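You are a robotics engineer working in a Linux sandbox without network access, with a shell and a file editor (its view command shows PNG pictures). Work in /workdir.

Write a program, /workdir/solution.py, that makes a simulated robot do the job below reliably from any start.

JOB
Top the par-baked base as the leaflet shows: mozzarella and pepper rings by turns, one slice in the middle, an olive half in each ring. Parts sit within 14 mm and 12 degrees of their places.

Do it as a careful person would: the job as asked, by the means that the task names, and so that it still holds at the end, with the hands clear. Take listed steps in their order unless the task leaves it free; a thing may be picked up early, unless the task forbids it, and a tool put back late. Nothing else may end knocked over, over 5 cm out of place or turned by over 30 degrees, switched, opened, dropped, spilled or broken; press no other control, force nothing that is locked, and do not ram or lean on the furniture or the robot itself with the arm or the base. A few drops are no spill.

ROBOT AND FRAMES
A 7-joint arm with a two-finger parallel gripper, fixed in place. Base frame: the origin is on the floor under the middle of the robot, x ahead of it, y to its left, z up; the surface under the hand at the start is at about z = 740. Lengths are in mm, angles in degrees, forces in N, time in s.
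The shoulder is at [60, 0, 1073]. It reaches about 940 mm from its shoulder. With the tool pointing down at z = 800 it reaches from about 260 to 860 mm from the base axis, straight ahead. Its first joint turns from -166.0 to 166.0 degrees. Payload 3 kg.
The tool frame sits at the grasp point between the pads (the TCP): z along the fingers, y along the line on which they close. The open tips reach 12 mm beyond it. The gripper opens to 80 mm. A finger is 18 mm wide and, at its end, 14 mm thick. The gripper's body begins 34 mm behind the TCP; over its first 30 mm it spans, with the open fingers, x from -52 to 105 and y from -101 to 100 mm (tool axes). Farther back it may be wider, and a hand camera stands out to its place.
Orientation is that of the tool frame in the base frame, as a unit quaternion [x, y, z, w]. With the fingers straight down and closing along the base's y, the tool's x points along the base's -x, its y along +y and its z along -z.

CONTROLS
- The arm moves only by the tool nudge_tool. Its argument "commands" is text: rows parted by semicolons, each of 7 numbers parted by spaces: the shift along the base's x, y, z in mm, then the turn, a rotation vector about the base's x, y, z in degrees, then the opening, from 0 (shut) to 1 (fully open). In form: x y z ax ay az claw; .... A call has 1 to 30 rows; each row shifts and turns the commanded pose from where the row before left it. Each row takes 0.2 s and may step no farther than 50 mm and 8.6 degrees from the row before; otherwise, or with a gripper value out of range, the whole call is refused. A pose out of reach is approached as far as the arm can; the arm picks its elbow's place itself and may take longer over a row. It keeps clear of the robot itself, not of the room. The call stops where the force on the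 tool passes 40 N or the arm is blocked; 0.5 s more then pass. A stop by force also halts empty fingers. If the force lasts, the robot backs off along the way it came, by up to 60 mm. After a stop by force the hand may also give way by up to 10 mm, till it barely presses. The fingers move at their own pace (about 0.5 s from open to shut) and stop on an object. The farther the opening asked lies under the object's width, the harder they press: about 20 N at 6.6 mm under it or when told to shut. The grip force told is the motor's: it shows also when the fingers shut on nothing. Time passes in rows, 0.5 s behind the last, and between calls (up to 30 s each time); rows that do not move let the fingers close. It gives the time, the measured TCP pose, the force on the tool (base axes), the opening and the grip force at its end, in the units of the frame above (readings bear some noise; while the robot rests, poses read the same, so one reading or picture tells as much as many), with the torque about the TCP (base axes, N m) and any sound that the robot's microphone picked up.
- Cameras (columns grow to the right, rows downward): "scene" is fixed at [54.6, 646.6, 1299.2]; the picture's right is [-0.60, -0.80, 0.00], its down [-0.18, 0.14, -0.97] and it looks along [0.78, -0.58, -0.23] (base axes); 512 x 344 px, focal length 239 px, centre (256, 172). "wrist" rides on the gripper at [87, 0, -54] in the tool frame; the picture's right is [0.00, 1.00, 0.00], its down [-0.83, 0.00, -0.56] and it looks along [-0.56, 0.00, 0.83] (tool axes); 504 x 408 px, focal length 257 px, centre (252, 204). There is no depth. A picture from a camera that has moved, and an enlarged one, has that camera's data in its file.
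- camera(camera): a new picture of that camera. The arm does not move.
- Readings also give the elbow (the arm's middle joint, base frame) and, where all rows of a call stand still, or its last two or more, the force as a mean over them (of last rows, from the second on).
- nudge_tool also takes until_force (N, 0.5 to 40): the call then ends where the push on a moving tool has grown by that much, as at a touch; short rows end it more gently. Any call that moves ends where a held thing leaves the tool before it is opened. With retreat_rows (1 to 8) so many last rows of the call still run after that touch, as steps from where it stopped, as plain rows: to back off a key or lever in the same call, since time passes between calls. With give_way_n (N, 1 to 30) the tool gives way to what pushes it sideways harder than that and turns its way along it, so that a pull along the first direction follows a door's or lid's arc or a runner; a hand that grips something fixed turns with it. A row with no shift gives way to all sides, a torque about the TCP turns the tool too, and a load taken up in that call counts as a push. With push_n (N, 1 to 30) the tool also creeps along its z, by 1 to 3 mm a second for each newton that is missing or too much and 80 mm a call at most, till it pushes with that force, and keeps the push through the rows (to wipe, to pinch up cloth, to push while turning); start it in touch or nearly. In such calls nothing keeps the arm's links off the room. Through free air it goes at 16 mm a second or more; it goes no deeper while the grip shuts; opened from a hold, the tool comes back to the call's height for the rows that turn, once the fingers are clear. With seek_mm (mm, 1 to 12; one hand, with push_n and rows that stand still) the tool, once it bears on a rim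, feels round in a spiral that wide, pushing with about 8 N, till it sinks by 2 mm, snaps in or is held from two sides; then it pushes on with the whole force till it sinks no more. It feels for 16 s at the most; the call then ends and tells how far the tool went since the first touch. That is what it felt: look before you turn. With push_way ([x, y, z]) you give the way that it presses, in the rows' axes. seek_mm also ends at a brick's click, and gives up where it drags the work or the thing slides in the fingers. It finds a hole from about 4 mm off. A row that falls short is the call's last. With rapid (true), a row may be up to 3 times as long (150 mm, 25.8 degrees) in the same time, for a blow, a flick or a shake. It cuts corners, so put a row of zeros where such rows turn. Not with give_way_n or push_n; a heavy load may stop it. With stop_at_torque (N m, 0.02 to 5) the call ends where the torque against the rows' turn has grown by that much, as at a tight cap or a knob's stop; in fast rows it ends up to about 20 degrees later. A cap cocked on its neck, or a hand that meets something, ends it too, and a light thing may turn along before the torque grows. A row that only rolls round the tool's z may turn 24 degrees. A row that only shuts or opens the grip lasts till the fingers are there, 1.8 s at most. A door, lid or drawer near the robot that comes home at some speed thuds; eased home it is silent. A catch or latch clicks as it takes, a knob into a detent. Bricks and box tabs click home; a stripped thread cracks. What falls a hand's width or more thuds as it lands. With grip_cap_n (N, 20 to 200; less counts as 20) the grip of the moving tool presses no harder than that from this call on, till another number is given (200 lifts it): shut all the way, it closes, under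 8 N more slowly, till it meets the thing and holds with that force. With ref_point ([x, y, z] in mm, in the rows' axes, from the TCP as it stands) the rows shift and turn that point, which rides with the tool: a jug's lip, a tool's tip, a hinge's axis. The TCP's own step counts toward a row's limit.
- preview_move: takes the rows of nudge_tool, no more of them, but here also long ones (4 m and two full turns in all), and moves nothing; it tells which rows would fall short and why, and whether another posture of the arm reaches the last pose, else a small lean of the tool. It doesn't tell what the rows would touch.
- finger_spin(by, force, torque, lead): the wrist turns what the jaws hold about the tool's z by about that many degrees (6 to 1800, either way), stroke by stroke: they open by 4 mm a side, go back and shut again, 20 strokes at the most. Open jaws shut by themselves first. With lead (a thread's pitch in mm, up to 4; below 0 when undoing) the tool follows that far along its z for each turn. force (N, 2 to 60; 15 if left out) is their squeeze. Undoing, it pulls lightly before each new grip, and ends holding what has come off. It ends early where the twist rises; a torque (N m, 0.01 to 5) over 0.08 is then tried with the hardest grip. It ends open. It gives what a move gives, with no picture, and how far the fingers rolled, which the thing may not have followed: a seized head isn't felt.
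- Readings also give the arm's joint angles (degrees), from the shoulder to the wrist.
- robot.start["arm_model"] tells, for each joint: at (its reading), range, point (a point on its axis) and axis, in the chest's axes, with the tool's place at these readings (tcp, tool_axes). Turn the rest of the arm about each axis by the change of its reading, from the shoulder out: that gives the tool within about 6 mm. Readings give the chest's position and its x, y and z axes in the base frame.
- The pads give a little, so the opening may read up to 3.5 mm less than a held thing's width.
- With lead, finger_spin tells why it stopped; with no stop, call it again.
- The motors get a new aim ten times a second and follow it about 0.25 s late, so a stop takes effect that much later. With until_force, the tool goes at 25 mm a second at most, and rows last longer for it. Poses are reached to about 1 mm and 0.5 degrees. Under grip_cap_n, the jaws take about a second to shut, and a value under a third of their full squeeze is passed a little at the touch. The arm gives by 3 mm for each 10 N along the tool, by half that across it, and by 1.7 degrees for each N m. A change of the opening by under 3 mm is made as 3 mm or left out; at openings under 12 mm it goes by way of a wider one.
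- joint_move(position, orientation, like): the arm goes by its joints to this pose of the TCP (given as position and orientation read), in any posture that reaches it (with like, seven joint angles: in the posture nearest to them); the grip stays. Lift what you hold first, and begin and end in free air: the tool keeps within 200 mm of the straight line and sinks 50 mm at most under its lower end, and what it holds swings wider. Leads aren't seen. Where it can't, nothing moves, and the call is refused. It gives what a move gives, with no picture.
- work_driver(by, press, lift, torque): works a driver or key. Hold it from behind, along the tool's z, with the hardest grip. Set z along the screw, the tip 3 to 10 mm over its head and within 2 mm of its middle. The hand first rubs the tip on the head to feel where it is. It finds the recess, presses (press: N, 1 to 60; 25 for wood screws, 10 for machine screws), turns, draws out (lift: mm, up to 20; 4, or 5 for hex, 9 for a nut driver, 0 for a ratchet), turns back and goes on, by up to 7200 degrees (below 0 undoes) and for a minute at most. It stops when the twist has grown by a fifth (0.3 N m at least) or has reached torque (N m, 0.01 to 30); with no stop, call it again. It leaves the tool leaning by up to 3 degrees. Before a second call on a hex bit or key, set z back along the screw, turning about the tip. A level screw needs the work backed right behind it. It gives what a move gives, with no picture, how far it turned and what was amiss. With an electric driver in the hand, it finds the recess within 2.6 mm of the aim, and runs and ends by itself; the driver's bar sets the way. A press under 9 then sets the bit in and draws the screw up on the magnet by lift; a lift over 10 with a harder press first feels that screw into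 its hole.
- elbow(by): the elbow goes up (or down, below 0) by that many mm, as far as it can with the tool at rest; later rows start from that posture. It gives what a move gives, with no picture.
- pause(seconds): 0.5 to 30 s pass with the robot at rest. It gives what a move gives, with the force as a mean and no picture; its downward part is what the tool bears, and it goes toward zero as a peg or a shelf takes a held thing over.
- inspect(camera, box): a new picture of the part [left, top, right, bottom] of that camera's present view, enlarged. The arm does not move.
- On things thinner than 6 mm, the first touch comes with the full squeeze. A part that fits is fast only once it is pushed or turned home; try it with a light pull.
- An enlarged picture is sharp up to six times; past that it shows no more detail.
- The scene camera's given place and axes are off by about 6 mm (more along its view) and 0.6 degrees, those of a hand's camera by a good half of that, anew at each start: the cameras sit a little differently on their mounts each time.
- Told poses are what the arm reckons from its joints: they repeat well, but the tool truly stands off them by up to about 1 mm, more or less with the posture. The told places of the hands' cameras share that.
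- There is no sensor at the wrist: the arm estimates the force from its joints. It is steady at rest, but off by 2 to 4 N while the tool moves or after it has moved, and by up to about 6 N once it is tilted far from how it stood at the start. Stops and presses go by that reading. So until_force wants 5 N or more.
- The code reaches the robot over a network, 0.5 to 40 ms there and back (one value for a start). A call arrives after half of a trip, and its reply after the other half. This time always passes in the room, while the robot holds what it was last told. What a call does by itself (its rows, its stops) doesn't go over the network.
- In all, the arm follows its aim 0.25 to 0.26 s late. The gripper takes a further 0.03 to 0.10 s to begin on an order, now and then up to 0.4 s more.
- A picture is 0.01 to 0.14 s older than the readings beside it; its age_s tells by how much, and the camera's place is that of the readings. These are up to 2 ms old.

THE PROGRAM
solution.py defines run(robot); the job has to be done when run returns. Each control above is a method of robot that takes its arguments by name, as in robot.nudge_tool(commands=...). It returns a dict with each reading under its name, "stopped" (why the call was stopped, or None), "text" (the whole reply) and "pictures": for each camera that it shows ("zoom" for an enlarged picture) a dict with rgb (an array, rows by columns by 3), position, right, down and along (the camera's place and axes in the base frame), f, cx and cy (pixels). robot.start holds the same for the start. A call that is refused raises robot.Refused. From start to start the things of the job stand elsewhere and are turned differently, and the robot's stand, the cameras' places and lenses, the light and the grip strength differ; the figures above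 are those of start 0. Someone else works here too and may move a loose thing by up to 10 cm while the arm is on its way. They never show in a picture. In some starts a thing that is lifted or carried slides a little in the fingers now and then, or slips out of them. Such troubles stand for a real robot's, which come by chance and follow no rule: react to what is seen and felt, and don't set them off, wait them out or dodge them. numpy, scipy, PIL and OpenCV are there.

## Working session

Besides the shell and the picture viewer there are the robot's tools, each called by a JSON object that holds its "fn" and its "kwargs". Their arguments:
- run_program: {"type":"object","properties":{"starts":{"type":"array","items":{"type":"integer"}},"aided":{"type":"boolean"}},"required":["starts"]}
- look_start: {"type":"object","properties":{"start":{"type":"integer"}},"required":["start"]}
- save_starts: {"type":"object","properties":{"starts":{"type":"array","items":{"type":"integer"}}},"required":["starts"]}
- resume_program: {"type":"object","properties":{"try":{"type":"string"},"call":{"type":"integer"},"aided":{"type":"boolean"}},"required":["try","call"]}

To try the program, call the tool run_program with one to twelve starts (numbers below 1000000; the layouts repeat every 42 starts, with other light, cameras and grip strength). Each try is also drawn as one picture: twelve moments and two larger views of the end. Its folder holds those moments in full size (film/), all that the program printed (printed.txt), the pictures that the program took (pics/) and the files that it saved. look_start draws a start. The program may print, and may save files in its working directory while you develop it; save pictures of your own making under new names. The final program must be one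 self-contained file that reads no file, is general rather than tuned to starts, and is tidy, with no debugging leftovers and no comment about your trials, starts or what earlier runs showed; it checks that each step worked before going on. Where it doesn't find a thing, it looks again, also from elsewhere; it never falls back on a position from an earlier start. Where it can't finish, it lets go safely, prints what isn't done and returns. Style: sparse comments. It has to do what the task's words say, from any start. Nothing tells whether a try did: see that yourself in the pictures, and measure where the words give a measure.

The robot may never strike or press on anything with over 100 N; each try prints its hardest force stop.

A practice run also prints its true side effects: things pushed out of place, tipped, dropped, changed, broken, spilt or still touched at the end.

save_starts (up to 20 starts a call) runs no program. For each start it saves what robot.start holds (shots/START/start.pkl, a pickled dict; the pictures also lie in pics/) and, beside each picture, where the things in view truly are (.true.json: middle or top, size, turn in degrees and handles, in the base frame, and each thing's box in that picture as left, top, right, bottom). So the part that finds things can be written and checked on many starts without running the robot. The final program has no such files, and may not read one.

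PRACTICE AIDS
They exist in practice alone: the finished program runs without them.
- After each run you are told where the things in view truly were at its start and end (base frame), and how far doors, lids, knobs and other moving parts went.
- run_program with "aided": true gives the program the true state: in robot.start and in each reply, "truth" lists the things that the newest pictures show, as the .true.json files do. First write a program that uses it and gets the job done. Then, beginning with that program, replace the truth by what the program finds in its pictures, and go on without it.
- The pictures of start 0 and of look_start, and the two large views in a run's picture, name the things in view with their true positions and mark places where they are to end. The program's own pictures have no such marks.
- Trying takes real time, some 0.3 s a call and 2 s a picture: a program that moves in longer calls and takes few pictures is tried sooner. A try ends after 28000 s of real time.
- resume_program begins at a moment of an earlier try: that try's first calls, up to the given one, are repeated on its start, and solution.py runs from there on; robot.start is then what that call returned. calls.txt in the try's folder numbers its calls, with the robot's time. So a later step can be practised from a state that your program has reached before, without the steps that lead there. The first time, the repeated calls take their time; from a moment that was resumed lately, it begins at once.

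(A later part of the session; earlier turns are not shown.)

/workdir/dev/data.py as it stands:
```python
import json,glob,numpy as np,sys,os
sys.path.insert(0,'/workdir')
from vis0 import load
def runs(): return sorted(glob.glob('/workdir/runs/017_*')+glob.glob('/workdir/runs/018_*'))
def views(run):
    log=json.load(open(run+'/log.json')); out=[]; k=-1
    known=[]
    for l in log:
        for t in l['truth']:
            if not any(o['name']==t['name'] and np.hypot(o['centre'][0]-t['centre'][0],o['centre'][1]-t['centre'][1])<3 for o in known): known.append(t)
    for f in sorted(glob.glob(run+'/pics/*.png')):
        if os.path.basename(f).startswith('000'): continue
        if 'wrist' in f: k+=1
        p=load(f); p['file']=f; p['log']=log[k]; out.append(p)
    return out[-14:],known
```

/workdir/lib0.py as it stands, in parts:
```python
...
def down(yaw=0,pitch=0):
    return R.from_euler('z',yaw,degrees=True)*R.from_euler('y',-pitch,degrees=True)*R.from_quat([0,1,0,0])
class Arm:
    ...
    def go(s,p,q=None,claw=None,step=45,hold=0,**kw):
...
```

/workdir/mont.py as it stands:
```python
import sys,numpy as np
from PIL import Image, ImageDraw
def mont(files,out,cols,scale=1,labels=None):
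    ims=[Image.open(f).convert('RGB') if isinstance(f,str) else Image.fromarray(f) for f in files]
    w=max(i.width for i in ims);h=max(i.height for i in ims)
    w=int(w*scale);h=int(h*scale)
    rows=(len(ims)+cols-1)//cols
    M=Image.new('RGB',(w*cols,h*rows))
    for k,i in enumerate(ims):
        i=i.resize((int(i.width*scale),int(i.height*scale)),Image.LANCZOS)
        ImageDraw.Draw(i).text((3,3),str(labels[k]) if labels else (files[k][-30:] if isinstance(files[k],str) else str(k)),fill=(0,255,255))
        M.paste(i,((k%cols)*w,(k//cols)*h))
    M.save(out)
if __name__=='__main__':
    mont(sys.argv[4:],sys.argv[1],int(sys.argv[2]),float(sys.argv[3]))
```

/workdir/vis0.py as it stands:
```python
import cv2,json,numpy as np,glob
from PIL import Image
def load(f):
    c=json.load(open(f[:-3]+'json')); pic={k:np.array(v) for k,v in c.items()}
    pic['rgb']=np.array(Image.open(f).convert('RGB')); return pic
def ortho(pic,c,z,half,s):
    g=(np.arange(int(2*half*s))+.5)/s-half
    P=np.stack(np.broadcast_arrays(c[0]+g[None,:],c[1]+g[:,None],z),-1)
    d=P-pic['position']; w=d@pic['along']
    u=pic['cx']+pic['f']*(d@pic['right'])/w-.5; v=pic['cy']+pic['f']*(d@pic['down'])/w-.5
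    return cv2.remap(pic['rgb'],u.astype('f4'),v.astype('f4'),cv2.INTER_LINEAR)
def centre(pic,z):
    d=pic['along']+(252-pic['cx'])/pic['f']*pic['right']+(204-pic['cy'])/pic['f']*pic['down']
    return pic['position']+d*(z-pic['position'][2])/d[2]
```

View /tmp/m.png

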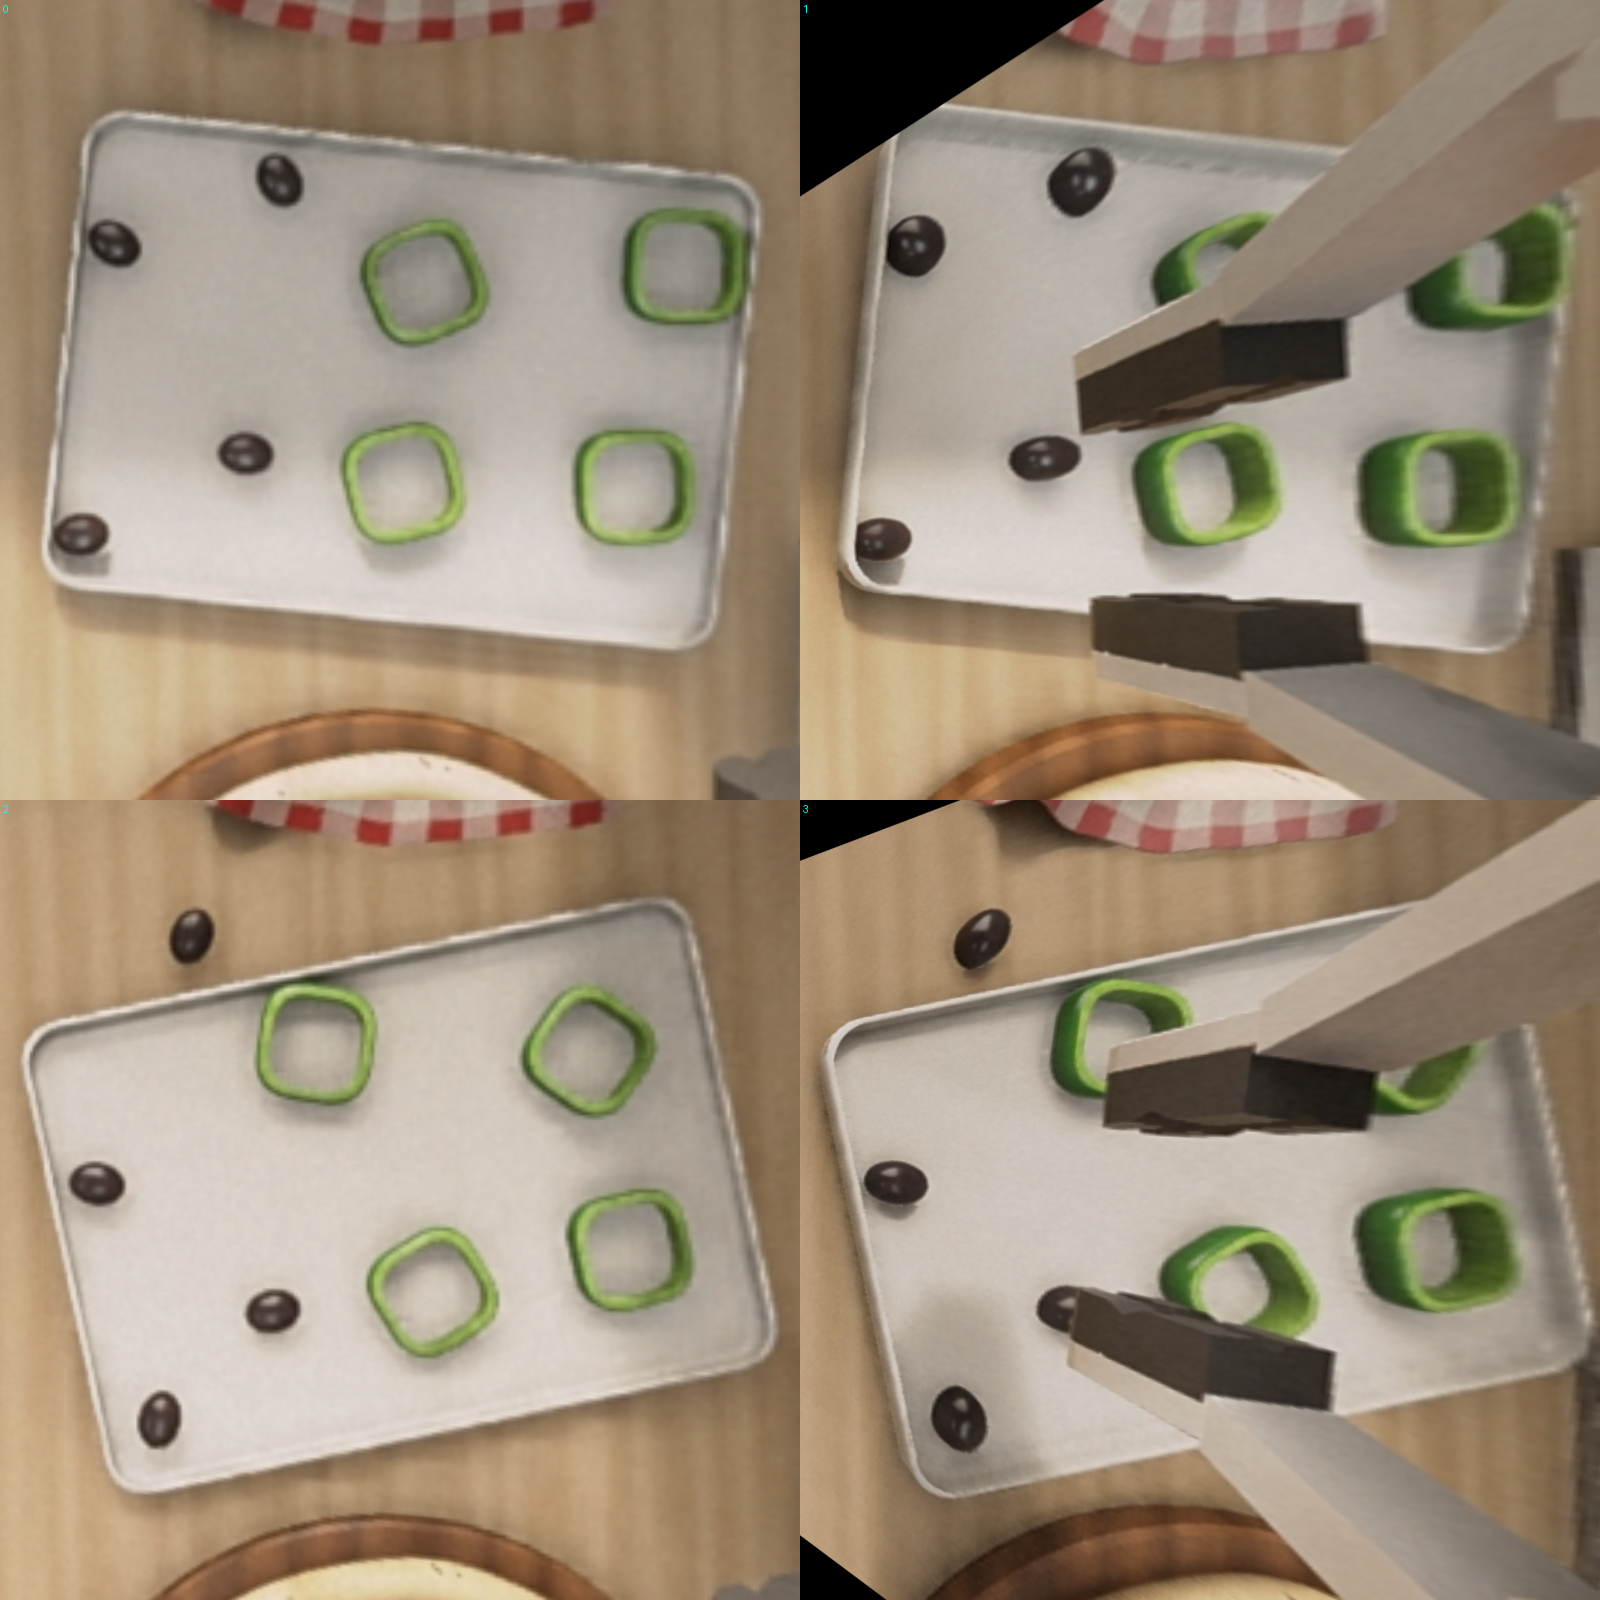

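```bash
cd /workdir; cp lib0.py solution.py; cat >> solution.py <<'EOF'
import builtins
P=builtins.print
def print(*a):
    if a[0]!='go': P(*a)
    elif a[-2]: P('   STOP',a[-2],a[3])
def run(robot):
    a=Arm(robot)
    def get(p,name,r=40):
        T=[t for t in robot.camera(camera='wrist')['truth'] if name in t['name'] and np.hypot(t['centre'][0]-p[0],t['centre'][1]-p[1])<r]
        return min(T,key=lambda t:np.hypot(t['centre'][0]-p[0],t['centre'][1]-p[1])) if T else None
    def sh(t): return 'none' if not t else '%s y%d t%d'%(t['centre'],t['yaw'],t['tilt'])
    def st(): return 'z%.1f w%.1f G%.0f F%s'%(a.m[2],a.last['opening'],a.last['grip_force'],a.last['contact_force'])
    a.go([480,-270,900],down(0))
    T=robot.camera(camera='wrist')['truth']
    tr=[t for t in T if 'white' in t['name']][0]; print('tray',sh(tr))
    O=[t for t in T if 'olive' in t['name']]
    O.sort(key=lambda t:-np.hypot(t['centre'][0]-tr['centre'][0],t['centre'][1]-tr['centre'][1]))
    for k,t in enumerate(O[:3]):
        p=np.array(t['centre'][:2]); d=np.array(tr['centre'][:2])-p; d/=np.linalg.norm(d); y=np.degrees(np.arctan2(d[1],d[0]))
        print('olive',sh(t))
        a.go([*p,800],down(y),0)
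        if k!=1:
            q=p+7*np.array([-d[1],d[0]]) if k==2 else p
            a.go([*q,772],step=15,hold=1); f0=st()
            a.go([*q,765.3],step=3,hold=2); print(' press',f0,st())
            a.go([*(q+15*d),765.3],step=3,hold=1); print(' slid',st())
        else:
            a.go([*(p-20*d),772],step=15,hold=1); a.go([*(p-20*d),764.3],step=3,hold=1); print(' down',st())
            a.go([*(p+0*d),764.3],step=3,hold=1); print(' pushed',st())
        a.go([*a.p[:2],810]); print(' ->',sh(get(p,'olive')),'want',(p+15*d).round())
    G=[t for t in T if 'ring' in t['name']]; G.sort(key=lambda t:t['centre'][0])
    for k,(t,tilt,ask,kw) in enumerate(zip(G,(0,0,20,20),(0,2,0,2),({},{},dict(grip_cap_n=20),{}))):
        p=np.array(t['centre'][:2]); y=(t['yaw']+45+20+45)%90-45-20
        side=np.array([-np.sin(np.radians(y)),np.cos(np.radians(y))]); g=p+20*side
        z=746+12.3*np.cos(np.radians(tilt))+9*np.sin(np.radians(tilt)); g=g-np.array([side[1],-side[0]])*(9*np.sin(np.radians(tilt)))
        print('ring',sh(t),tilt,ask,kw)
        a.go([*g,810],down(y,tilt),14/80); a.go([*g,z+10]); a.go([*g,z],step=5,hold=1); print(' down',st())
        a.go(a.p,claw=ask/80,hold=2,**kw); print(' shut',st())
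        a.go([*g,z+35],step=15); print(' up',st(),sh(get(p,'ring')))
        n=np.array([430,-330+70*k])+(g-p)
        a.go([*n,z+35],step=30); print(' there',st(),sh(get(n,'ring')))
        a.go([*n,z+6],step=15); a.go(a.p,claw=14/80,hold=1); a.go([*n,810]); print(' put',sh(get(n,'ring')),'want',n-(g-p))
EOF
```

```text
(no output)
```

{"fn": "run_program", "kwargs": {"starts": [18], "aided": true}}

```text
start 18: the program ran to its end; ended at 76 s after 68 calls; force stops 0; side effects: topping pepper3 broken; picture: runs/019_start18/film.png
truly, at the start (base frame, mm): mozzarella slice middle [574.0, 221.0, 749.0], turned -41.0 degrees; mozzarella slice middle [610.0, 304.0, 749.0], turned 57.0 degrees; mozzarella slice middle [658.0, 227.0, 749.0], turned 13.0 degrees; mozzarella slice middle [696.0, 310.0, 749.0], turned 175.0 degrees; mozzarella slice middle [743.0, 233.0, 749.0], turned -158.0 degrees; green pepper ring middle [765.0, -253.0, 748.0], turned -137.0 degrees; green pepper ring middle [784.0, -340.0, 748.0], turned -134.0 degrees; green pepper ring middle [673.0, -254.0, 748.0], turned 32.0 degrees; green pepper ring middle [681.0, -334.0, 748.0], turned 23.0 degrees; black tray middle [656.0, 267.0, 745.0], turned -86.0 degrees
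truly, at the end (base frame, mm): mozzarella slice middle [574.0, 221.0, 749.0], turned -41.0 degrees; mozzarella slice middle [610.0, 304.0, 749.0], turned 57.0 degrees; mozzarella slice middle [658.0, 227.0, 749.0], turned 13.0 degrees; mozzarella slice middle [696.0, 310.0, 749.0], turned 175.0 degrees; mozzarella slice middle [743.0, 233.0, 749.0], turned -158.0 degrees; green pepper ring middle [430.0, -191.0, 745.0], turned -141.0 degrees; green pepper ring middle [430.0, -122.0, 744.0], turned -136.0 degrees; green pepper ring middle [430.0, -330.0, 745.0], turned 30.0 degrees; green pepper ring middle [429.0, -260.0, 745.0], turned 20.0 degrees; black olive half middle [611.0, -266.0, 749.0], turned -176.0 degrees; black olive half middle [626.0, -372.0, 749.0], turned 56.0 degrees; black olive half middle [554.0, -238.0, 749.0], turned -4.0 degrees; par-baked base middle [662.0, -20.0, 759.0], turned -90.0 degrees; round serving board middle [662.0, -20.0, 746.0], turned -90.0 degrees; white tray middle [672.0, -295.0, 745.0], turned -84.0 degrees; black tray middle [656.0, 267.0, 745.0], turned -86.0 degrees
tray [672.0, -294.0, 745.0] y-84 t0
olive [545.0, -233.0, 749.0] y-4 t0
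 press z772.0 w0.0 G20 F[-2.7, 0.4, 0.9] z766.0 w0.0 G20 F[-1.7, 0.0, 2.1]
 slid z765.7 w0.0 G20 F[-2.4, 1.8, 4.3]
 -> [554.0, -238.0, 749.0] y-4 t0 want [ 559. -239.]
olive [558.0, -349.0, 749.0] y-149 t0
 down z764.6 w0.0 G21 F[0.9, -0.3, 0.6]
 pushed z765.6 w0.0 G20 F[-0.8, -0.9, 2.8]
 -> [570.0, -344.0, 749.0] y-149 t0 want [ 572. -342.]
olive [624.0, -375.0, 749.0] y56 t0
 press z772.1 w0.0 G20 F[-1.6, 0.4, 1.2] z766.0 w0.0 G20 F[-1.6, 1.3, 2.0]
 slid z766.0 w0.0 G20 F[-1.2, 0.2, 1.2]
 -> [626.0, -372.0, 749.0] y56 t0 want [ 632. -362.]
ring [673.0, -254.0, 748.0] y32 t0 0 0 {}
 down z758.9 w13.9 G0 F[-1.6, -0.6, 0.1]
 shut z758.9 w3.7 G40 F[-1.8, -0.7, 0.2]
 up z793.8 w3.7 G40 F[-1.0, 0.1, -0.2] [672.0, -254.0, 784.0] y30 t0
 there z793.8 w3.7 G40 F[-1.5, 0.1, 0.1] [430.0, -329.0, 784.0] y30 t0
 put [430.0, -330.0, 745.0] y30 t0 want [ 430. -330.]
ring [681.0, -334.0, 748.0] y23 t0 0 2 {}
 down z759.0 w13.6 G0 F[-0.8, -0.6, 0.9]
 shut z758.9 w4.4 G17 F[-0.9, -0.7, 0.9]
 up z793.8 w4.4 G17 F[-1.3, -0.2, -0.6] [680.0, -334.0, 784.0] y20 t0
 there z794.6 w4.4 G17 F[-0.4, -0.3, 0.0] [429.0, -259.0, 784.0] y20 t0
 put [429.0, -260.0, 745.0] y20 t0 want [ 430. -260.]
ring [765.0, -253.0, 748.0] y-137 t0 20 0 {'grip_cap_n': 20}
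 down z761.4 w14.6 G0 F[-0.9, -1.3, 1.1]
 shut z761.5 w4.1 G20 F[-1.4, -1.7, 1.0]
 up z796.8 w4.1 G21 F[-0.4, 0.1, 0.0] [764.0, -252.0, 785.0] y-141 t3
 there z796.3 w4.1 G21 F[-0.4, -0.7, 1.3] [430.0, -191.0, 785.0] y-141 t3
 put [430.0, -191.0, 745.0] y-141 t0 want [ 430. -190.]
ring [784.0, -340.0, 748.0] y-134 t0 20 2 {}
 down z761.3 w14.3 G0 F[-1.1, 0.0, 1.5]
 shut z761.4 w4.4 G16 F[-1.1, -0.1, 1.5]
 up z796.8 w4.4 G16 F[0.4, 0.5, 1.1] [783.0, -340.0, 784.0] y-136 t0
 there z796.7 w4.4 G16 F[-0.8, -0.6, 0.8] [428.0, -121.0, 783.0] y-137 t0
 put [430.0, -122.0, 744.0] y-136 t0 want [ 430. -120.]
```

```bash
cd /workdir; grep ===== runs/015_start9/printed.txt | cut -c1-150; ls runs/015_start9/pics/*zoom.png | wc -l; python3 mont.py /tmp/m.png 7 0.53 $(ls runs/015_start9/pics/*zoom.png | head -28)
```

```text
===== 0 2.3 14 0 |    0/4 xyz -1.3 0.5 8.5 w15.8 F12 |    0/4 xyz -1.3 0.0 8.1 w15.8 F12 |    0/0 xyz -1.1 0.4 45.6 w23.8 F0
===== 0 2.3 15 0 |    0/2 xyz -0.8 0.5 9.4 w16.2 F7 |    0/2 xyz -0.2 0.5 8.1 w16.2 F7 |    0/0 xyz -0.1 -0.3 45.3 w24.4 F0
===== 4 2.4 14 0 |  -14/5 xyz -1.5 0.2 9.5 w15.8 F15 |  -14/5 xyz -2.1 1.3 8.8 w15.8 F15 |  -13/0 xyz -2.0 0.1 44.8 w23.8 F0
===== -4 2.6 14 0 |    4/3 xyz -1.4 0.0 8.2 w15.8 F12 |    5/3 xyz -1.0 0.5 7.7 w15.8 F12 |    4/0 xyz -1.7 0.2 46.0 w23.8 F0
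===== 8 2.5 14 0 |   -8/0 xyz -1.4 0.6 9.1 w15.8 F12 |   -8/0 xyz -2.1 0.0 9.7 w15.8 F12 |   -8/0 xyz -1.8 0.1 44.8 w23.8 F0
===== -8 2.3 14 0 |   10/2 xyz -1.2 0.5 6.7 w15.8 F11 |   10/2 xyz -0.7 0.6 7.3 w15.8 F12 |   10/0 xyz -0.7 0.4 45.4 w23.8 F0
===== 12 2.6 14 0 |  -12/1 xyz -1.6 0.3 9.7 w15.8 F12 |  -12/1 xyz -2.1 0.2 9.2 w15.8 F12 |  -12/0 xyz -2.3 -0.8 45.5 w23.8 F0
===== -15 2.8 14 0 |   12/7 xyz -1.1 0.6 7.4 w15.8 F14 |   12/7 xyz -0.2 0.5 8.1 w15.8 F14 |   12/0 xyz -0.6 0.3 45.7 w23.8 F0
===== 0 3.0 13 0 |    0/2 xyz -2.7 -0.0 8.7 w15.5 F16 |    0/2 xyz -2.8 0.3 8.6 w15.5 F17 |    0/0 xyz -2.6 -0.2 46.0 w23.4 F0
===== 0 2.6 14 3 |    1/4 xyz 1.8 0.3 6.4 w15.8 F13 |    1/4 xyz 1.0 0.4 6.2 w15.8 F13 |    1/0 xyz 1.3 -0.3 45.8 w23.8 F0
===== 0 2.8 14 -5 |    0/1 xyz -3.9 1.1 7.4 w15.8 F12 |    0/1 xyz -4.1 -0.1 8.1 w15.8 F12 |    0/0 xyz -3.2 0.5 45.6 w23.8 F0
===== 0 4.1 14 0 |    0/0 xyz -2.0 0.2 11.1 w15.8 F8 |   -1/0 xyz -2.0 -0.0 11.4 w15.8 F8 |   -1/0 xyz -1.8 0.3 45.9 w23.8 F0
===== 0 5.1 14 0 |    0/4 xyz -0.1 -0.3 11.2 w15.5 F8 |    0/3 xyz 0.3 0.1 11.3 w15.5 F8 |    0/0 xyz 0.1 -0.1 46.3 w23.4 F0
===== 0 6.1 14 0 |    1/0 xyz -2.1 -0.2 13.5 w14.9 F6 | none | none
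===== 20 2.0 14 0 |  -20/0 xyz -0.8 0.5 8.8 w16.2 F18 |  -20/0 xyz -0.4 -0.4 8.8 w16.2 F18 |  -20/0 xyz 0.3 -0.4 45.1 w24.1 F0
===== 30 1.9 14 0 |  -29/2 xyz -1.1 -0.1 8.8 w16.5 F18 |  -29/2 xyz -2.2 0.2 8.3 w16.5 F17 |  -29/0 xyz -2.0 0.2 44.5 w24.4 F0
===== 45 1.9 15 0 |  -39/4 xyz -1.3 0.4 8.2 w17.2 F17 |  -38/4 xyz -1.6 0.3 8.2 w17.2 F17 |  -38/0 xyz -1.2 0.1 45.0 w24.1 F0
===== 60 1.8 16 0 |  -60/0 xyz -0.8 -0.2 9.0 w18.5 F18 |  -60/0 xyz -1.0 0.2 8.9 w18.5 F18 |  -60/0 xyz -1.0 0.2 44.9 w24.4 F0
===== 75 1.6 18 0 |  -73/1 xyz -0.8 -0.4 7.6 w19.1 F12 |  -73/1 xyz -1.2 0.1 7.3 w19.1 F12 |  -73/0 xyz -0.9 -0.0 45.4 w24.4 F0
===== 90 2.1 19 0 |  -80/6 xyz -2.9 0.6 7.4 w20.1 F9 |  -79/6 xyz -3.2 -0.1 7.6 w20.1 F9 |  -80/0 xyz -2.8 0.2 45.0 w24.1 F0
===== 90 4.0 18 0 |  -88/4 xyz -1.0 0.4 10.1 w19.8 F16 |  -88/4 xyz -1.4 0.2 10.2 w19.8 F17 |  -88/0 xyz -2.1 -0.9 44.6 w23.8 F0
===== 0 2.2 14 0 |    0/6 xyz -1.8 -0.0 7.9 w15.8 F14 |    0/6 xyz -2.0 0.2 7.8 w15.8 F14 |    0/0 xyz -1.4 0.5 45.1 w23.8 F0
===== 0 1.9 14 0 |    1/1 xyz -2.3 0.2 6.2 w15.8 F12 |    1/1 xyz -1.7 0.4 6.8 w15.8 F12 |    1/0 xyz -1.8 1.0 45.1 w23.8 F0
===== 0 1.7 14 0 |    0/5 xyz -2.5 0.2 7.5 w15.8 F14 |    0/6 xyz -2.7 -0.6 7.5 w15.8 F14 |    1/0 xyz -3.2 0.9 45.3 w23.8 F0
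===== 3 2.0 14 0 |   -8/0 xyz -1.3 0.4 7.4 w15.8 F12 |   -8/1 xyz -0.8 -0.2 7.4 w15.8 F12 |   -8/0 xyz -1.1 0.7 45.3 w23.8 F0
===== -3 2.3 14 0 |    4/1 xyz -2.5 0.1 8.4 w15.8 F12 |    4/0 xyz -3.0 0.4 9.1 w15.8 F12 |    4/0 xyz -2.8 0.6 44.6 w23.8 F0
===== 6 2.2 15 0 |   -7/2 xyz -1.6 -0.4 8.2 w16.2 F6 |   -7/2 xyz -0.4 0.1 8.5 w16.2 F6 |   -7/0 xyz -0.5 -0.0 44.7 w24.4 F0
===== -6 1.7 15 0 |    7/6 xyz -2.4 -0.3 7.5 w15.8 F10 |    7/6 xyz -2.4 0.5 7.7 w15.8 F9 |    7/0 xyz -2.6 0.3 44.7 w23.8 F0
28
```

View /tmp/m.png

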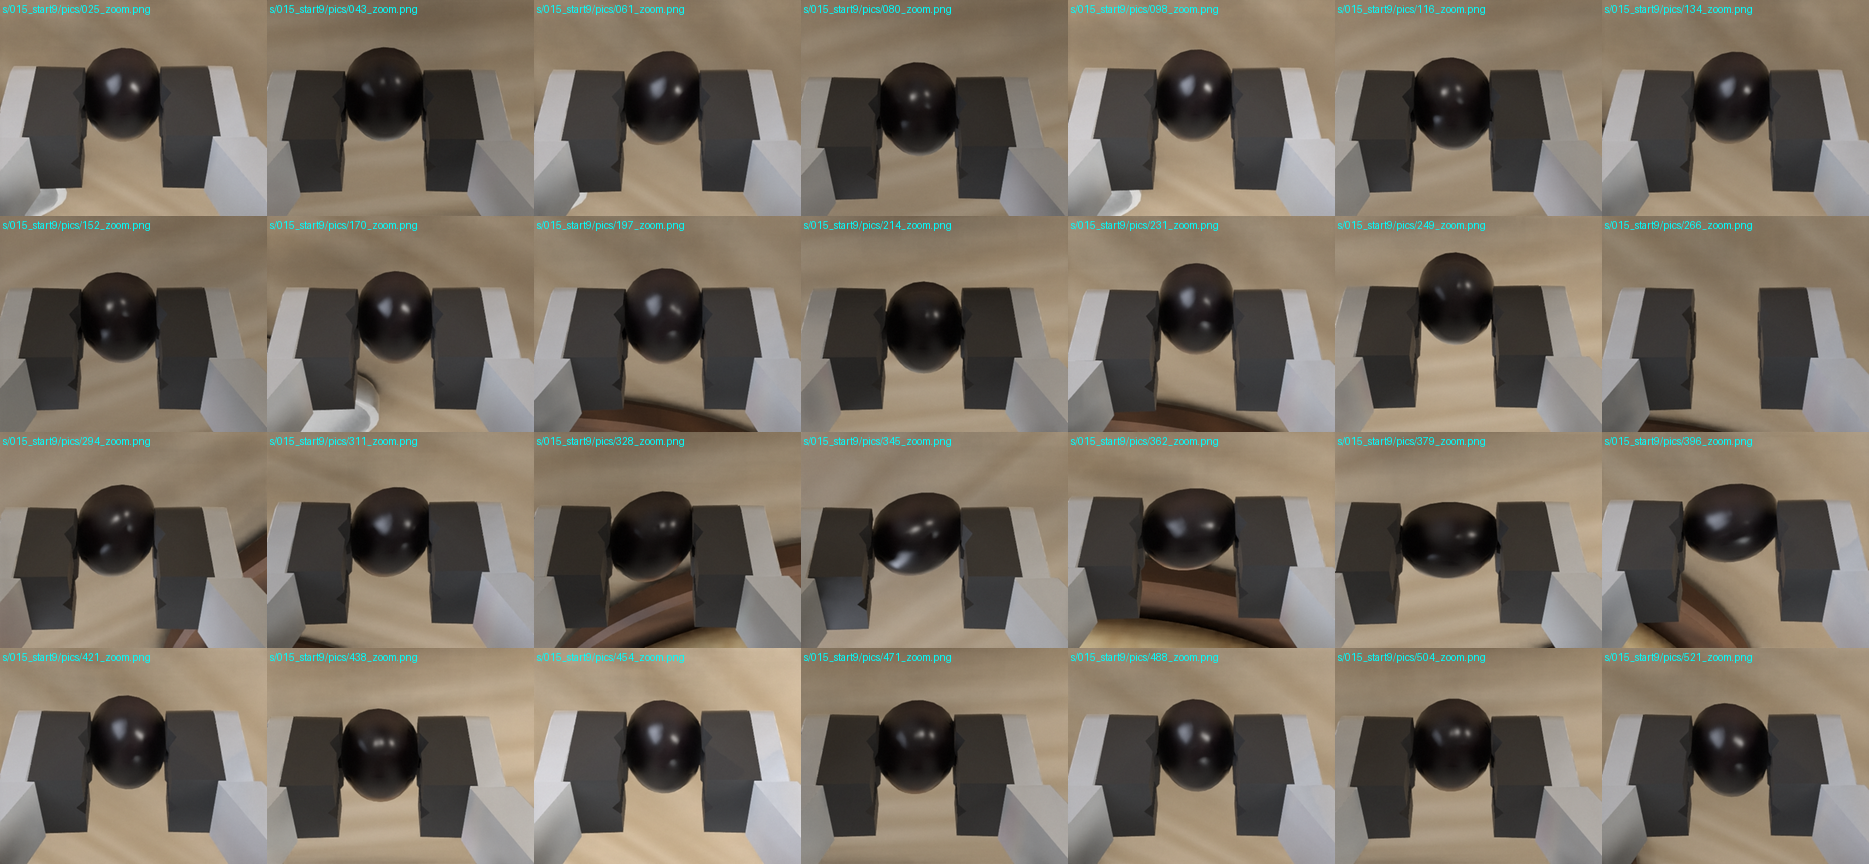

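```bash
cd /workdir; mkdir -p src; cat > src/a_vision.py <<'EOF'
"""Tops a pizza base as its leaflet shows: slices, then pepper rings, then an olive half in each ring.

Lengths are in mm and angles in degrees, in the robot's base frame unless noted.
"""
import itertools
from dataclasses import dataclass, field, replace

import cv2
import numpy as np
from scipy.ndimage import gaussian_filter1d, map_coordinates
from scipy.optimize import least_squares
from scipy.spatial.transform import Rotation

TABLE = 740.0
TRAY_FLOOR, TRAY_RIM = TABLE + 4, TABLE + 11
BOARD, SAUCE, CRUST = TABLE + 12, TABLE + 19, TABLE + 27
BOARD_RADIUS, BASE_RADIUS, SAUCE_RADIUS = 142.0, 130.0, 111.0
TRAY_HALF, TRAY_CORNER, RIM_WIDTH = np.array([135.0, 95.0]), 16.0, 3.5
LEAFLET_HALF_WIDTH, LEAFLET_LEAN = 255.0, 0.58
PATTERN_RADIUS = 76.0
UP = np.array([0.0, 0.0, 1.0])


def heading(angle):
    angle = np.radians(angle)
    return np.stack([np.cos(angle), np.sin(angle), 0 * angle], -1)


def azimuth(p):
    return float(np.degrees(np.arctan2(p[1], p[0])))


def wrap(angle, period=360.0):
    return (angle + period / 2) % period - period / 2


def spacing(a, b):
    return np.hypot(a[..., 0] - b[..., 0], a[..., 1] - b[..., 1])


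def turn(yaw):
    return np.stack([heading(yaw), heading(yaw + 90.0), UP], -1)


def lathe(a, b, profile, count=48):
    ring = heading(np.arange(count) * 360.0 / count) * [a, b, 0]
    return np.concatenate([ring * scale + UP * z for scale, z in profile])


def ring_radius(angle):
    """Outer radius of a pepper ring, a rounded square with a corner at angle 0."""
    side = np.abs(heading(angle + 45.0)[..., :2])
    return 22.7 / np.sum(side ** 3.3, -1) ** (1 / 3.3)


def ring_hull():
    angles = np.arange(48) * 7.5
    rim = heading(angles) * ring_radius(angles)[:, None]
    return np.concatenate([rim * scale + UP * z for scale, z in ((0.98, 0), (1, 1), (1, 8), (0.98, 9))])


def tray_hull():
    arcs = heading(np.arange(36) * 10.0 + 5)
    return arcs * TRAY_CORNER + np.sign(arcs) * [*(TRAY_HALF - TRAY_CORNER), 0] + UP * (TRAY_RIM - TABLE - 1)


def paleness(r, g, b):
    return np.log(b + 12)


def greenness(r, g, b):
    return (2 * g - r - b) / (r + g + b + 30)


def darkness(r, g, b):
    return -np.log(np.maximum(r, g) + 12)


def greyness(r, g, b):
    return np.log((b + 8) / (r + 8))


def redness(r, g, b):
    return (r - g - 0.5 * np.maximum(g - b, 0)) / (r + 20)


@dataclass(frozen=True, eq=False)
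class Kind:
    """A sort of thing: its convex hull, the colour score that is higher inside it, and its symmetry."""
    name: str
    hull: np.ndarray
    score: object
    contrast: float
    period: float = 0.0

    @property
    def height(self):
        return self.hull[:, 2].max()

    @property
    def radius(self):
        return np.hypot(*self.hull[:, :2].T).max()


DOME = [(np.cos(a), 10 * np.sin(a)) for a in np.radians(np.arange(0, 91, 10))]
SLICE = Kind("mozzarella slice", lathe(23, 23, [(0.95, 0), (1, 2), (1, 8), (0.95, 10)]), paleness, 0.13)
RING = Kind("pepper ring", ring_hull(), greenness, 0.10, 90.0)
OLIVE = Kind("olive half", lathe(11.5, 9, DOME), darkness, 0.22, 180.0)
TRAY = Kind("tray", tray_hull(), greyness, 0.07, 180.0)
BASE = Kind("base", lathe(SAUCE_RADIUS, SAUCE_RADIUS, [(1, 1.5)], 96), redness, 0.12)
TOPPINGS = (SLICE, RING, OLIVE)


@dataclass(eq=False)
class Thing:
    """A thing whose underside's middle is at pos and rises by slope (mm per mm along x and y)."""
    kind: Kind
    pos: np.ndarray
    yaw: float = 0.0
    slope: np.ndarray = field(default_factory=lambda: np.zeros(3))
    seen: float = 0.0
    match: float = 0.0
    swell: float = 0.0
    doubt: float = np.inf

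    def axes(self):
        return Rotation.from_rotvec(np.cross(self.slope, UP)).as_matrix() @ turn(self.yaw)

    def local(self, points):
        return (points - self.pos) @ turn(self.yaw)


class View:
    """A picture with its camera, corrected by mount (a shift in mm and a turn in degrees, camera axes)."""

    def __init__(self, picture, mount=np.zeros(6), hidden_by=()):
        self.picture, self.hidden_by = picture, hidden_by
        told = np.array([picture["right"], picture["down"], picture["along"]], float).T
        self.origin = np.array(picture["position"], float) + told @ mount[:3]
        self.axes = told @ Rotation.from_rotvec(mount[3:], degrees=True).as_matrix()
        self.f = float(picture["f"])
        self.centre = np.array([picture["cx"], picture["cy"]], float) - 0.5
        self.scores = {}

    def project(self, points):
        d = (points - self.origin) @ self.axes
        return self.centre + self.f * d[..., :2] / np.maximum(d[..., 2:], 1.0)

    def scale(self, point):
        return self.f / max((point - self.origin) @ self.axes[:, 2], 1.0)

    def at_height(self, point, z):
        ray = point - self.origin
        return self.origin + ray * (z - self.origin[2]) / ray[2]

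    def image(self, score):
        if score not in self.scores:
            rgb = cv2.GaussianBlur(np.asarray(self.picture["rgb"], np.float32), (0, 0), 0.6)
            image = score(*cv2.split(rgb)).astype(np.float32)
            for solid in self.hidden_by:
                cv2.fillConvexPoly(image, cv2.convexHull(self.project(solid).round().astype(np.int32)), np.nan)
            self.scores[score] = image
        return self.scores[score]

    def sample(self, score, pixels):
        """The score at these pixels; NaN outside the picture and behind the fingers."""
        return map_coordinates(self.image(score), [pixels[..., 1], pixels[..., 0]], order=1, cval=np.nan)

    def read(self, score, points):
        return self.sample(score, self.project(points))


def outline(view, thing, count):
    """Evenly spaced points on the thing's silhouette, and their outward normals in the picture."""
    points = thing.pos + thing.kind.hull @ thing.axes().T
    level = view.origin + (points - view.origin) * (
        (thing.pos[2] - view.origin[2]) / (points[:, 2:] - view.origin[2]))
    order = cv2.convexHull(level[:, :2].astype(np.float32), returnPoints=False)[:, 0]
    order = np.append(order, order[0])
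    length = np.append(0, np.cumsum(spacing(level[order[1:]], level[order[:-1]])))

    def along(values, shift=0.0):
        at = (np.arange(count) + shift) * length[-1] / count % length[-1]
        return np.stack([np.interp(at, length, column) for column in values[order].T], -1)

    tangent = view.project(along(level, 0.5)) - view.project(along(level, -0.5))
    normal = tangent[:, ::-1] * [1, -1] / np.maximum(np.linalg.norm(tangent, axis=1, keepdims=True), 1e-6)
    if np.sum(normal * (view.project(along(level)) - view.project(thing.pos))) < 0:
        normal = -normal
    return along(points), normal


def find_edges(view, score, pixels, normal, reach, width):
    """Offset and height of the strongest falling edge along each normal, and whether the spot is in sight."""
    steps = np.arange(-int(4 * reach / width) - 12, int(4 * reach / width) + 13) * width / 4
    profile = view.sample(score, pixels[:, None] + steps[:, None] * normal[:, None])
    profile = gaussian_filter1d(profile, 2.0, axis=1, truncate=2.0, mode="nearest")
    fall, steps = profile[:, :-8] - profile[:, 8:], steps[4:-4]
    in_sight = np.isfinite(fall[:, len(steps) // 2])
    fall = np.nan_to_num(fall)
    peak = (fall >= np.roll(fall, 1, 1)) & (fall >= np.roll(fall, -1, 1)) & (np.abs(steps) <= reach + width / 2)
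    best = np.argmax(fall * peak / (1 + 0.5 * (steps / reach) ** 2), axis=1)
    return steps[best], (fall * peak)[np.arange(len(best)), best], in_sight


def fit(view, thing, reaches=(6, 3, 2, 1.5), count=64, slack=0.6, anchor=0.0):
    """Shifts and turns the thing until its silhouette lies on the edges in the picture.

    Edges may be off by slack. The anchor holds it back in the directions that the picture leaves open.
    """
    kind, start = thing.kind, thing
    thing = replace(thing, swell=0.0)
    for reach in reaches:
        points, normal = outline(view, thing, count)
        pixels = view.project(points)

        def gain(motion):
            return np.sum((view.project(points + motion) - pixels) * normal, axis=1)

        columns = [gain(heading(0.0)), gain(heading(90.0)), gain(np.cross(UP, points - thing.pos) / kind.radius)]
        px = np.clip(np.hypot(*columns[:2]), 0.2, None)
        scale = float(np.median(px))
        offset, height, in_sight = find_edges(
            view, kind.score, pixels, normal, max(reach * scale, 1.5), max(1.3, 0.5 * scale))
        strong = in_sight & (height > kind.contrast)
        rows = np.stack(columns + [np.full(count, scale)], -1) / scale
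        miss, limit = offset / scale, slack + 0.5 / scale
        stiffness = np.diag([0.02 + anchor, 0.02 + anchor, 0.002 + anchor if kind.period else 1e6, 1.5])
        moved = np.array([*(thing.pos - start.pos)[:2], np.radians(thing.yaw - start.yaw) * kind.radius, 0])
        step = np.array([0, 0, 0, thing.swell])
        for spread in np.geomspace(max(reach, limit), limit * 0.7, 5):
            weight = strong / (1 + ((miss - rows @ step) / spread) ** 2) ** 2
            step = np.linalg.solve((rows.T * weight) @ rows + stiffness, (rows.T * weight) @ miss - anchor * moved)
        good = strong & (np.abs(miss - rows @ step) < limit)
        thing = replace(thing, pos=thing.pos + [*step[:2], 0], yaw=thing.yaw + np.degrees(step[2] / kind.radius),
                        swell=step[3], seen=in_sight.mean(), match=good.mean())
    return replace(thing, doubt=np.linalg.norm(thing.pos - view.origin) ** 2 / (
        view.origin[2] - thing.pos[2]) / max(thing.match, 0.05) ** 2 / np.sqrt(view.f))


def fit_any_yaw(view, thing):
    turns = np.arange(0, thing.kind.period or 1, 45 if thing.kind is OLIVE else 30)
    return max((fit(view, replace(thing, yaw=thing.yaw + t)) for t in turns), key=lambda t: t.match)
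EOF
cat > dev/t1.py <<'EOF'
import sys; sys.path[:0]=['/workdir/dev','/workdir','/workdir/src']
from data import *; from a_vision import *
KN={'mozzarella slice':SLICE,'green pepper ring':RING,'black olive half':OLIVE}
def tthing(t): return Thing(KN[t['name']],np.array([*t['centre'][:2],t['foot_top_z'][0]]),t['yaw'])
def resid(view,th,count=48):
    pts,n=outline(view,th,count); px=view.project(pts); s=view.scale(th.pos)
    o,h,v=find_edges(view,th.kind.score,px,n,1.5*s,max(1.3,.5*s))
    return o/s,h,th.local(pts)
if __name__=='__main__':
  np.set_printoptions(linewidth=200,precision=1,suppress=True)
  for kind,idx in((OLIVE,(3,5)),(RING,(9,)),(SLICE,(11,12,13))):
    for r in runs():
      V,K=views(r)
      for i in idx:
        v=View(V[i]); T=[tthing(t) for t in K if KN.get(t['name']) is kind]
        t=min(T,key=lambda t:np.linalg.norm(v.project(t.pos)-[252,204]))
        f=fit(v,fit_any_yaw(v,t))
        o,h,L=resid(v,f)
        if i==idx[0]: print(kind.name[:5],r[-7:],(f.pos-t.pos)[:2],'yaw %.1f'%wrap(f.yaw-t.yaw,kind.period or 1),'m%.2f sw%.2f rms%.2f h%.2f/%.2f'%(f.match,f.swell,np.std(o),np.percentile(h,10),np.median(h)),end='\n')
        if kind is RING:
            a=np.degrees(np.arctan2(L[:,1],L[:,0]))+f.yaw-t.yaw; k=np.argsort(a%360); print('    ',np.interp(np.arange(0,360,15),(a%360)[k],o[k],period=360))
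EOF
python3 dev/t1.py
```

```text
olive start21 [0.3 1.7] yaw -4.4 m0.70 sw0.30 rms0.43 h0.19/0.51
olive _start4 [2.2 4. ] yaw 1.7 m0.98 sw-0.32 rms0.31 h0.48/0.57
olive _start6 [-3.  -0.7] yaw 0.7 m0.89 sw-0.15 rms0.30 h0.44/0.58
olive _start1 [-3.5  2.5] yaw 0.5 m0.81 sw-0.06 rms0.40 h0.25/0.56
olive start12 [-1.4  0.2] yaw -1.1 m0.98 sw-0.15 rms0.32 h0.52/0.64
olive start13 [4.2 2.7] yaw -0.8 m0.91 sw0.17 rms0.35 h0.55/0.68
olive start14 [ 1.2 -2.5] yaw 1.1 m0.80 sw0.04 rms0.52 h0.25/0.53
olive start15 [ 2.7 -1.3] yaw -1.6 m1.00 sw-0.31 rms0.26 h0.49/0.56
olive start18 [ 3.1 -5.7] yaw -1.9 m0.77 sw-0.11 rms0.52 h0.29/0.62
olive start20 [7.6 0.6] yaw 1.2 m1.00 sw-0.12 rms0.29 h0.35/0.47
olive start24 [ 1.6 -0.7] yaw -0.4 m0.89 sw0.09 rms0.37 h0.54/0.63
olive start33 [ 1.8 -6.6] yaw 0.3 m0.92 sw0.39 rms0.35 h0.52/0.66
olive start37 [ 3.4 -0.4] yaw 2.7 m0.80 sw-0.03 rms0.57 h0.49/0.67
olive start41 [-3.6  3.2] yaw 0.7 m1.00 sw0.14 rms0.31 h0.55/0.70
olive _start9 [-2.4 -3.4] yaw -0.0 m0.91 sw0.07 rms0.32 h0.50/0.62
peppe start21 [-2.6 -0.2] yaw 3.4 m0.89 sw-0.27 rms0.60 h0.19/0.27
     [-0.4  0.  -0.2 -0.2  0.1  0.  -0.6 -0.9 -0.9 -0.8 -0.4 -0.2 -0.3 -0.1 -0.2 -0.1  0.2  0.1 -0.6 -0.9 -1.8 -2.3 -1.1 -0.8]
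peppe _start4 [ 3.  -6.7] yaw 1.8 m0.73 sw-1.16 rms1.08 h0.00/0.26
     [-0.5 -1.1 -1.2 -1.2 -1.  -1.1 -1.4 -1.3 -1.2 -1.2 -1.1 -1.1 -1.1 -1.1 -1.2 -1.2 -1.2  0.9  1.   1.3 -2.5  0.7 -2.2 -1.6]
peppe _start6 [ 1.9 -1.5] yaw 0.6 m0.92 sw-0.84 rms0.50 h0.14/0.26
     [-0.3 -0.5 -0.8 -0.9 -0.8 -0.9 -1.1 -1.1 -1.1 -1.  -1.  -0.8 -0.6 -0.1 -0.8 -0.9 -0.8 -0.9 -1.1 -1.  -2.2 -2.  -2.3 -1. ]
peppe _start1 [-0.2 -6.6] yaw 1.3 m0.91 sw-0.26 rms0.59 h0.13/0.26
     [-0.6 -0.5 -0.6 -0.7 -0.5 -2.1 -1.1  0.2  0.  -0.   0.1 -0.  -0.5 -0.6 -0.6 -0.6 -0.5 -0.4 -0.5  0.   0.2  0.3  0.5  0.3]
peppe start12 [0.5 0.4] yaw 1.9 m0.92 sw-0.92 rms0.53 h0.15/0.28
     [-0.4 -0.6 -0.9 -1.  -0.8 -1.  -1.2 -1.2 -1.2 -1.2 -1.  -0.9 -0.7 -0.4 -0.9 -1.  -0.8 -1.  -1.2 -1.3 -2.1 -2.5 -2.5 -1.2]
peppe start13 [0.6 4.7] yaw 1.3 m0.89 sw-0.02 rms0.64 h0.12/0.28
     [ 0.4  0.4  0.1  0.   0.2  0.  -0.2 -0.3 -0.4 -0.3 -0.1  0.   0.2  0.5  0.   0.1  0.2 -0.1 -0.4 -0.3 -1.8 -2.  -1.2 -0.6]
peppe start14 [ 1.5 -1. ] yaw 0.3 m0.84 sw-0.03 rms0.41 h0.22/0.27
     [-0.3 -0.3 -0.2 -0.2 -0.   1.   0.6  0.2  0.  -0.1  0.  -0.  -0.2 -0.1 -0.2 -0.2 -0.   0.4  0.9  0.1  0.   0.   0.  -0.2]
peppe start15 [2.  0.1] yaw 2.1 m0.70 sw-1.28 rms0.96 h0.00/0.26
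     [-1.3 -1.4 -1.4 -1.5 -1.2 -1.4 -1.6 -1.6 -1.5 -1.5 -1.2 -1.1 -1.1 -0.9 -1.6 -1.6 -1.3 -1.7 -0.3 -0.4  1.1  1.   1.1 -2.5]
peppe start18 [1.1 3.2] yaw 0.5 m0.88 sw-0.20 rms0.42 h0.19/0.26
     [ 0.7  0.2 -0.2 -0.2 -0.1 -0.1 -0.5 -0.5 -0.5 -0.6 -0.3 -0.2  0.4  0.2 -0.3 -0.3 -0.1 -0.1 -0.1 -0.2 -0.8 -0.8 -1.  -0.4]
peppe start20 [-2.   5.8] yaw 0.4 m0.92 sw-0.90 rms0.63 h0.12/0.25
     [-0.4 -0.7 -1.1 -1.1 -0.9 -0.9 -1.1 -1.  -1.  -1.  -1.  -0.7 -0.5 -0.7 -1.2 -1.3 -1.  -1.1 -0.9 -1.3  0.8 -2.4  0.6 -1.5]
peppe start24 [1.6 0.1] yaw 1.2 m0.89 sw-0.30 rms0.46 h0.14/0.26
     [ 0.4  0.1 -0.3 -0.4 -0.2 -0.3 -0.5 -0.5 -0.5 -0.6 -0.4 -0.2  0.1  0.5 -0.3 -0.3 -0.2 -0.5 -0.3 -0.7 -1.5 -0.7 -0.7 -0.3]
peppe start33 [-2.1  1.6] yaw 2.1 m0.86 sw0.25 rms0.60 h0.12/0.26
     [ 0.5  0.6  0.3  0.2  0.4  0.3  0.   0.   0.   0.   0.1  0.4  0.6  0.9  0.1  0.2  0.5  0.2 -0.   0.3 -0.4 -2.2 -1.6 -0.6]
peppe start37 [1.  3.8] yaw 0.6 m0.83 sw0.01 rms0.54 h0.10/0.26
     [ 0.5  0.3 -0.  -0.1  0.   0.  -0.1 -0.1 -0.1 -0.1  0.   0.1  0.7  0.9 -0.  -0.1  0.   0.  -0.7 -0.2 -0.1 -0.3 -2.3 -1.5]
peppe start41 [-4.2  0.1] yaw 3.3 m0.89 sw-0.32 rms0.58 h0.12/0.29
     [-0.3  0.  -0.4 -0.3  0.1 -0.1 -0.6 -0.8 -0.8 -0.7 -0.4 -0.2 -0.3 -0.1 -0.3 -0.2  0.1 -0.1 -0.7 -1.7 -1.  -2.4 -0.9 -1.4]
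peppe _start9 [ 2.9 -1.9] yaw -1.5 m0.97 sw-0.27 rms0.35 h0.13/0.28
     [-0.4 -0.3 -0.4 -0.6 -0.6 -0.6 -0.6 -0.1  0.1 -0.1  0.   0.1 -0.6 -0.6 -0.4 -0.6 -0.4 -0.5 -1.  -0.1  0.4  0.1  0.1 -0.1]
mozza start21 [ 0.7 -0.8] yaw -0.0 m0.92 sw0.55 rms0.89 h0.50/0.77
mozza _start4 [2.3 4.5] yaw -0.0 m1.00 sw-0.44 rms0.44 h0.54/0.81
mozza _start6 [-3.1  2.9] yaw 0.0 m1.00 sw0.11 rms0.44 h0.56/0.82
mozza _start1 [1.7 4. ] yaw 0.0 m0.91 sw0.26 rms0.63 h0.63/0.95
mozza start12 [-2.   3.1] yaw 0.0 m0.98 sw-0.24 rms0.45 h0.52/0.84
mozza start13 [-0.8 -2.3] yaw 0.0 m1.00 sw0.45 rms0.43 h0.69/1.08
mozza start14 [-0.9 -0.6] yaw 0.0 m0.97 sw0.71 rms0.62 h0.61/1.00
mozza start15 [-0.1  0. ] yaw -0.0 m0.91 sw-0.47 rms0.77 h0.48/0.76
mozza start18 [-3.1 -4.4] yaw 0.0 m0.97 sw0.68 rms0.52 h0.61/0.86
mozza start20 [-0.5 -7.5] yaw 0.0 m1.00 sw-0.10 rms0.45 h0.60/0.84
mozza start24 [1.  1.4] yaw 0.0 m0.84 sw0.22 rms0.66 h0.57/0.73
mozza start33 [ 3.7 -3.5] yaw -0.0 m1.00 sw0.90 rms0.38 h0.62/0.87
mozza start37 [-2.3 -0.5] yaw -0.0 m0.92 sw0.47 rms0.50 h0.75/1.09
mozza start41 [1.9 1.4] yaw -0.0 m1.00 sw0.11 rms0.43 h0.71/1.09
mozza _start9 [-3.   0.2] yaw -0.0 m1.00 sw0.45 rms0.43 h0.72/0.90
```

```bash
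cd /workdir; cat > dev/t2.py <<'EOF'
from t1 import *; from mont import mont
def draw(v,things,img=None,count=64):
    img=np.ascontiguousarray(v.picture['rgb']).copy() if img is None else img
    for t in things:
        p,n=outline(v,t,count)
        for u in v.project(p): cv2.circle(img,tuple((u*8).round().astype(int).tolist()),6,(255,0,255),-1,cv2.LINE_AA,3)
    return img
if __name__=='__main__':
  ims=[]
  for r in [runs()[i] for i in (1,4,10)]:
    V,K=views(r)
    for kind,i in ((RING,9),(OLIVE,3),(SLICE,12)):
        v=View(V[i]); T=[tthing(t) for t in K if KN.get(t['name']) is kind]
        t=min(T,key=lambda t:np.linalg.norm(v.project(t.pos)-[252,204]))
        f=fit(v,fit_any_yaw(v,t)); im=draw(v,[f])
        if kind is SLICE:
            u=v.project(f.pos).astype(int); im=cv2.resize(im[u[1]-51:u[1]+51,u[0]-63:u[0]+63],(504,408),interpolation=cv2.INTER_CUBIC)
        ims.append(im)
  mont(ims,'/tmp/m.png',3,1)
EOF
cd dev; python3 t2.py
```

```text
(no output)
```

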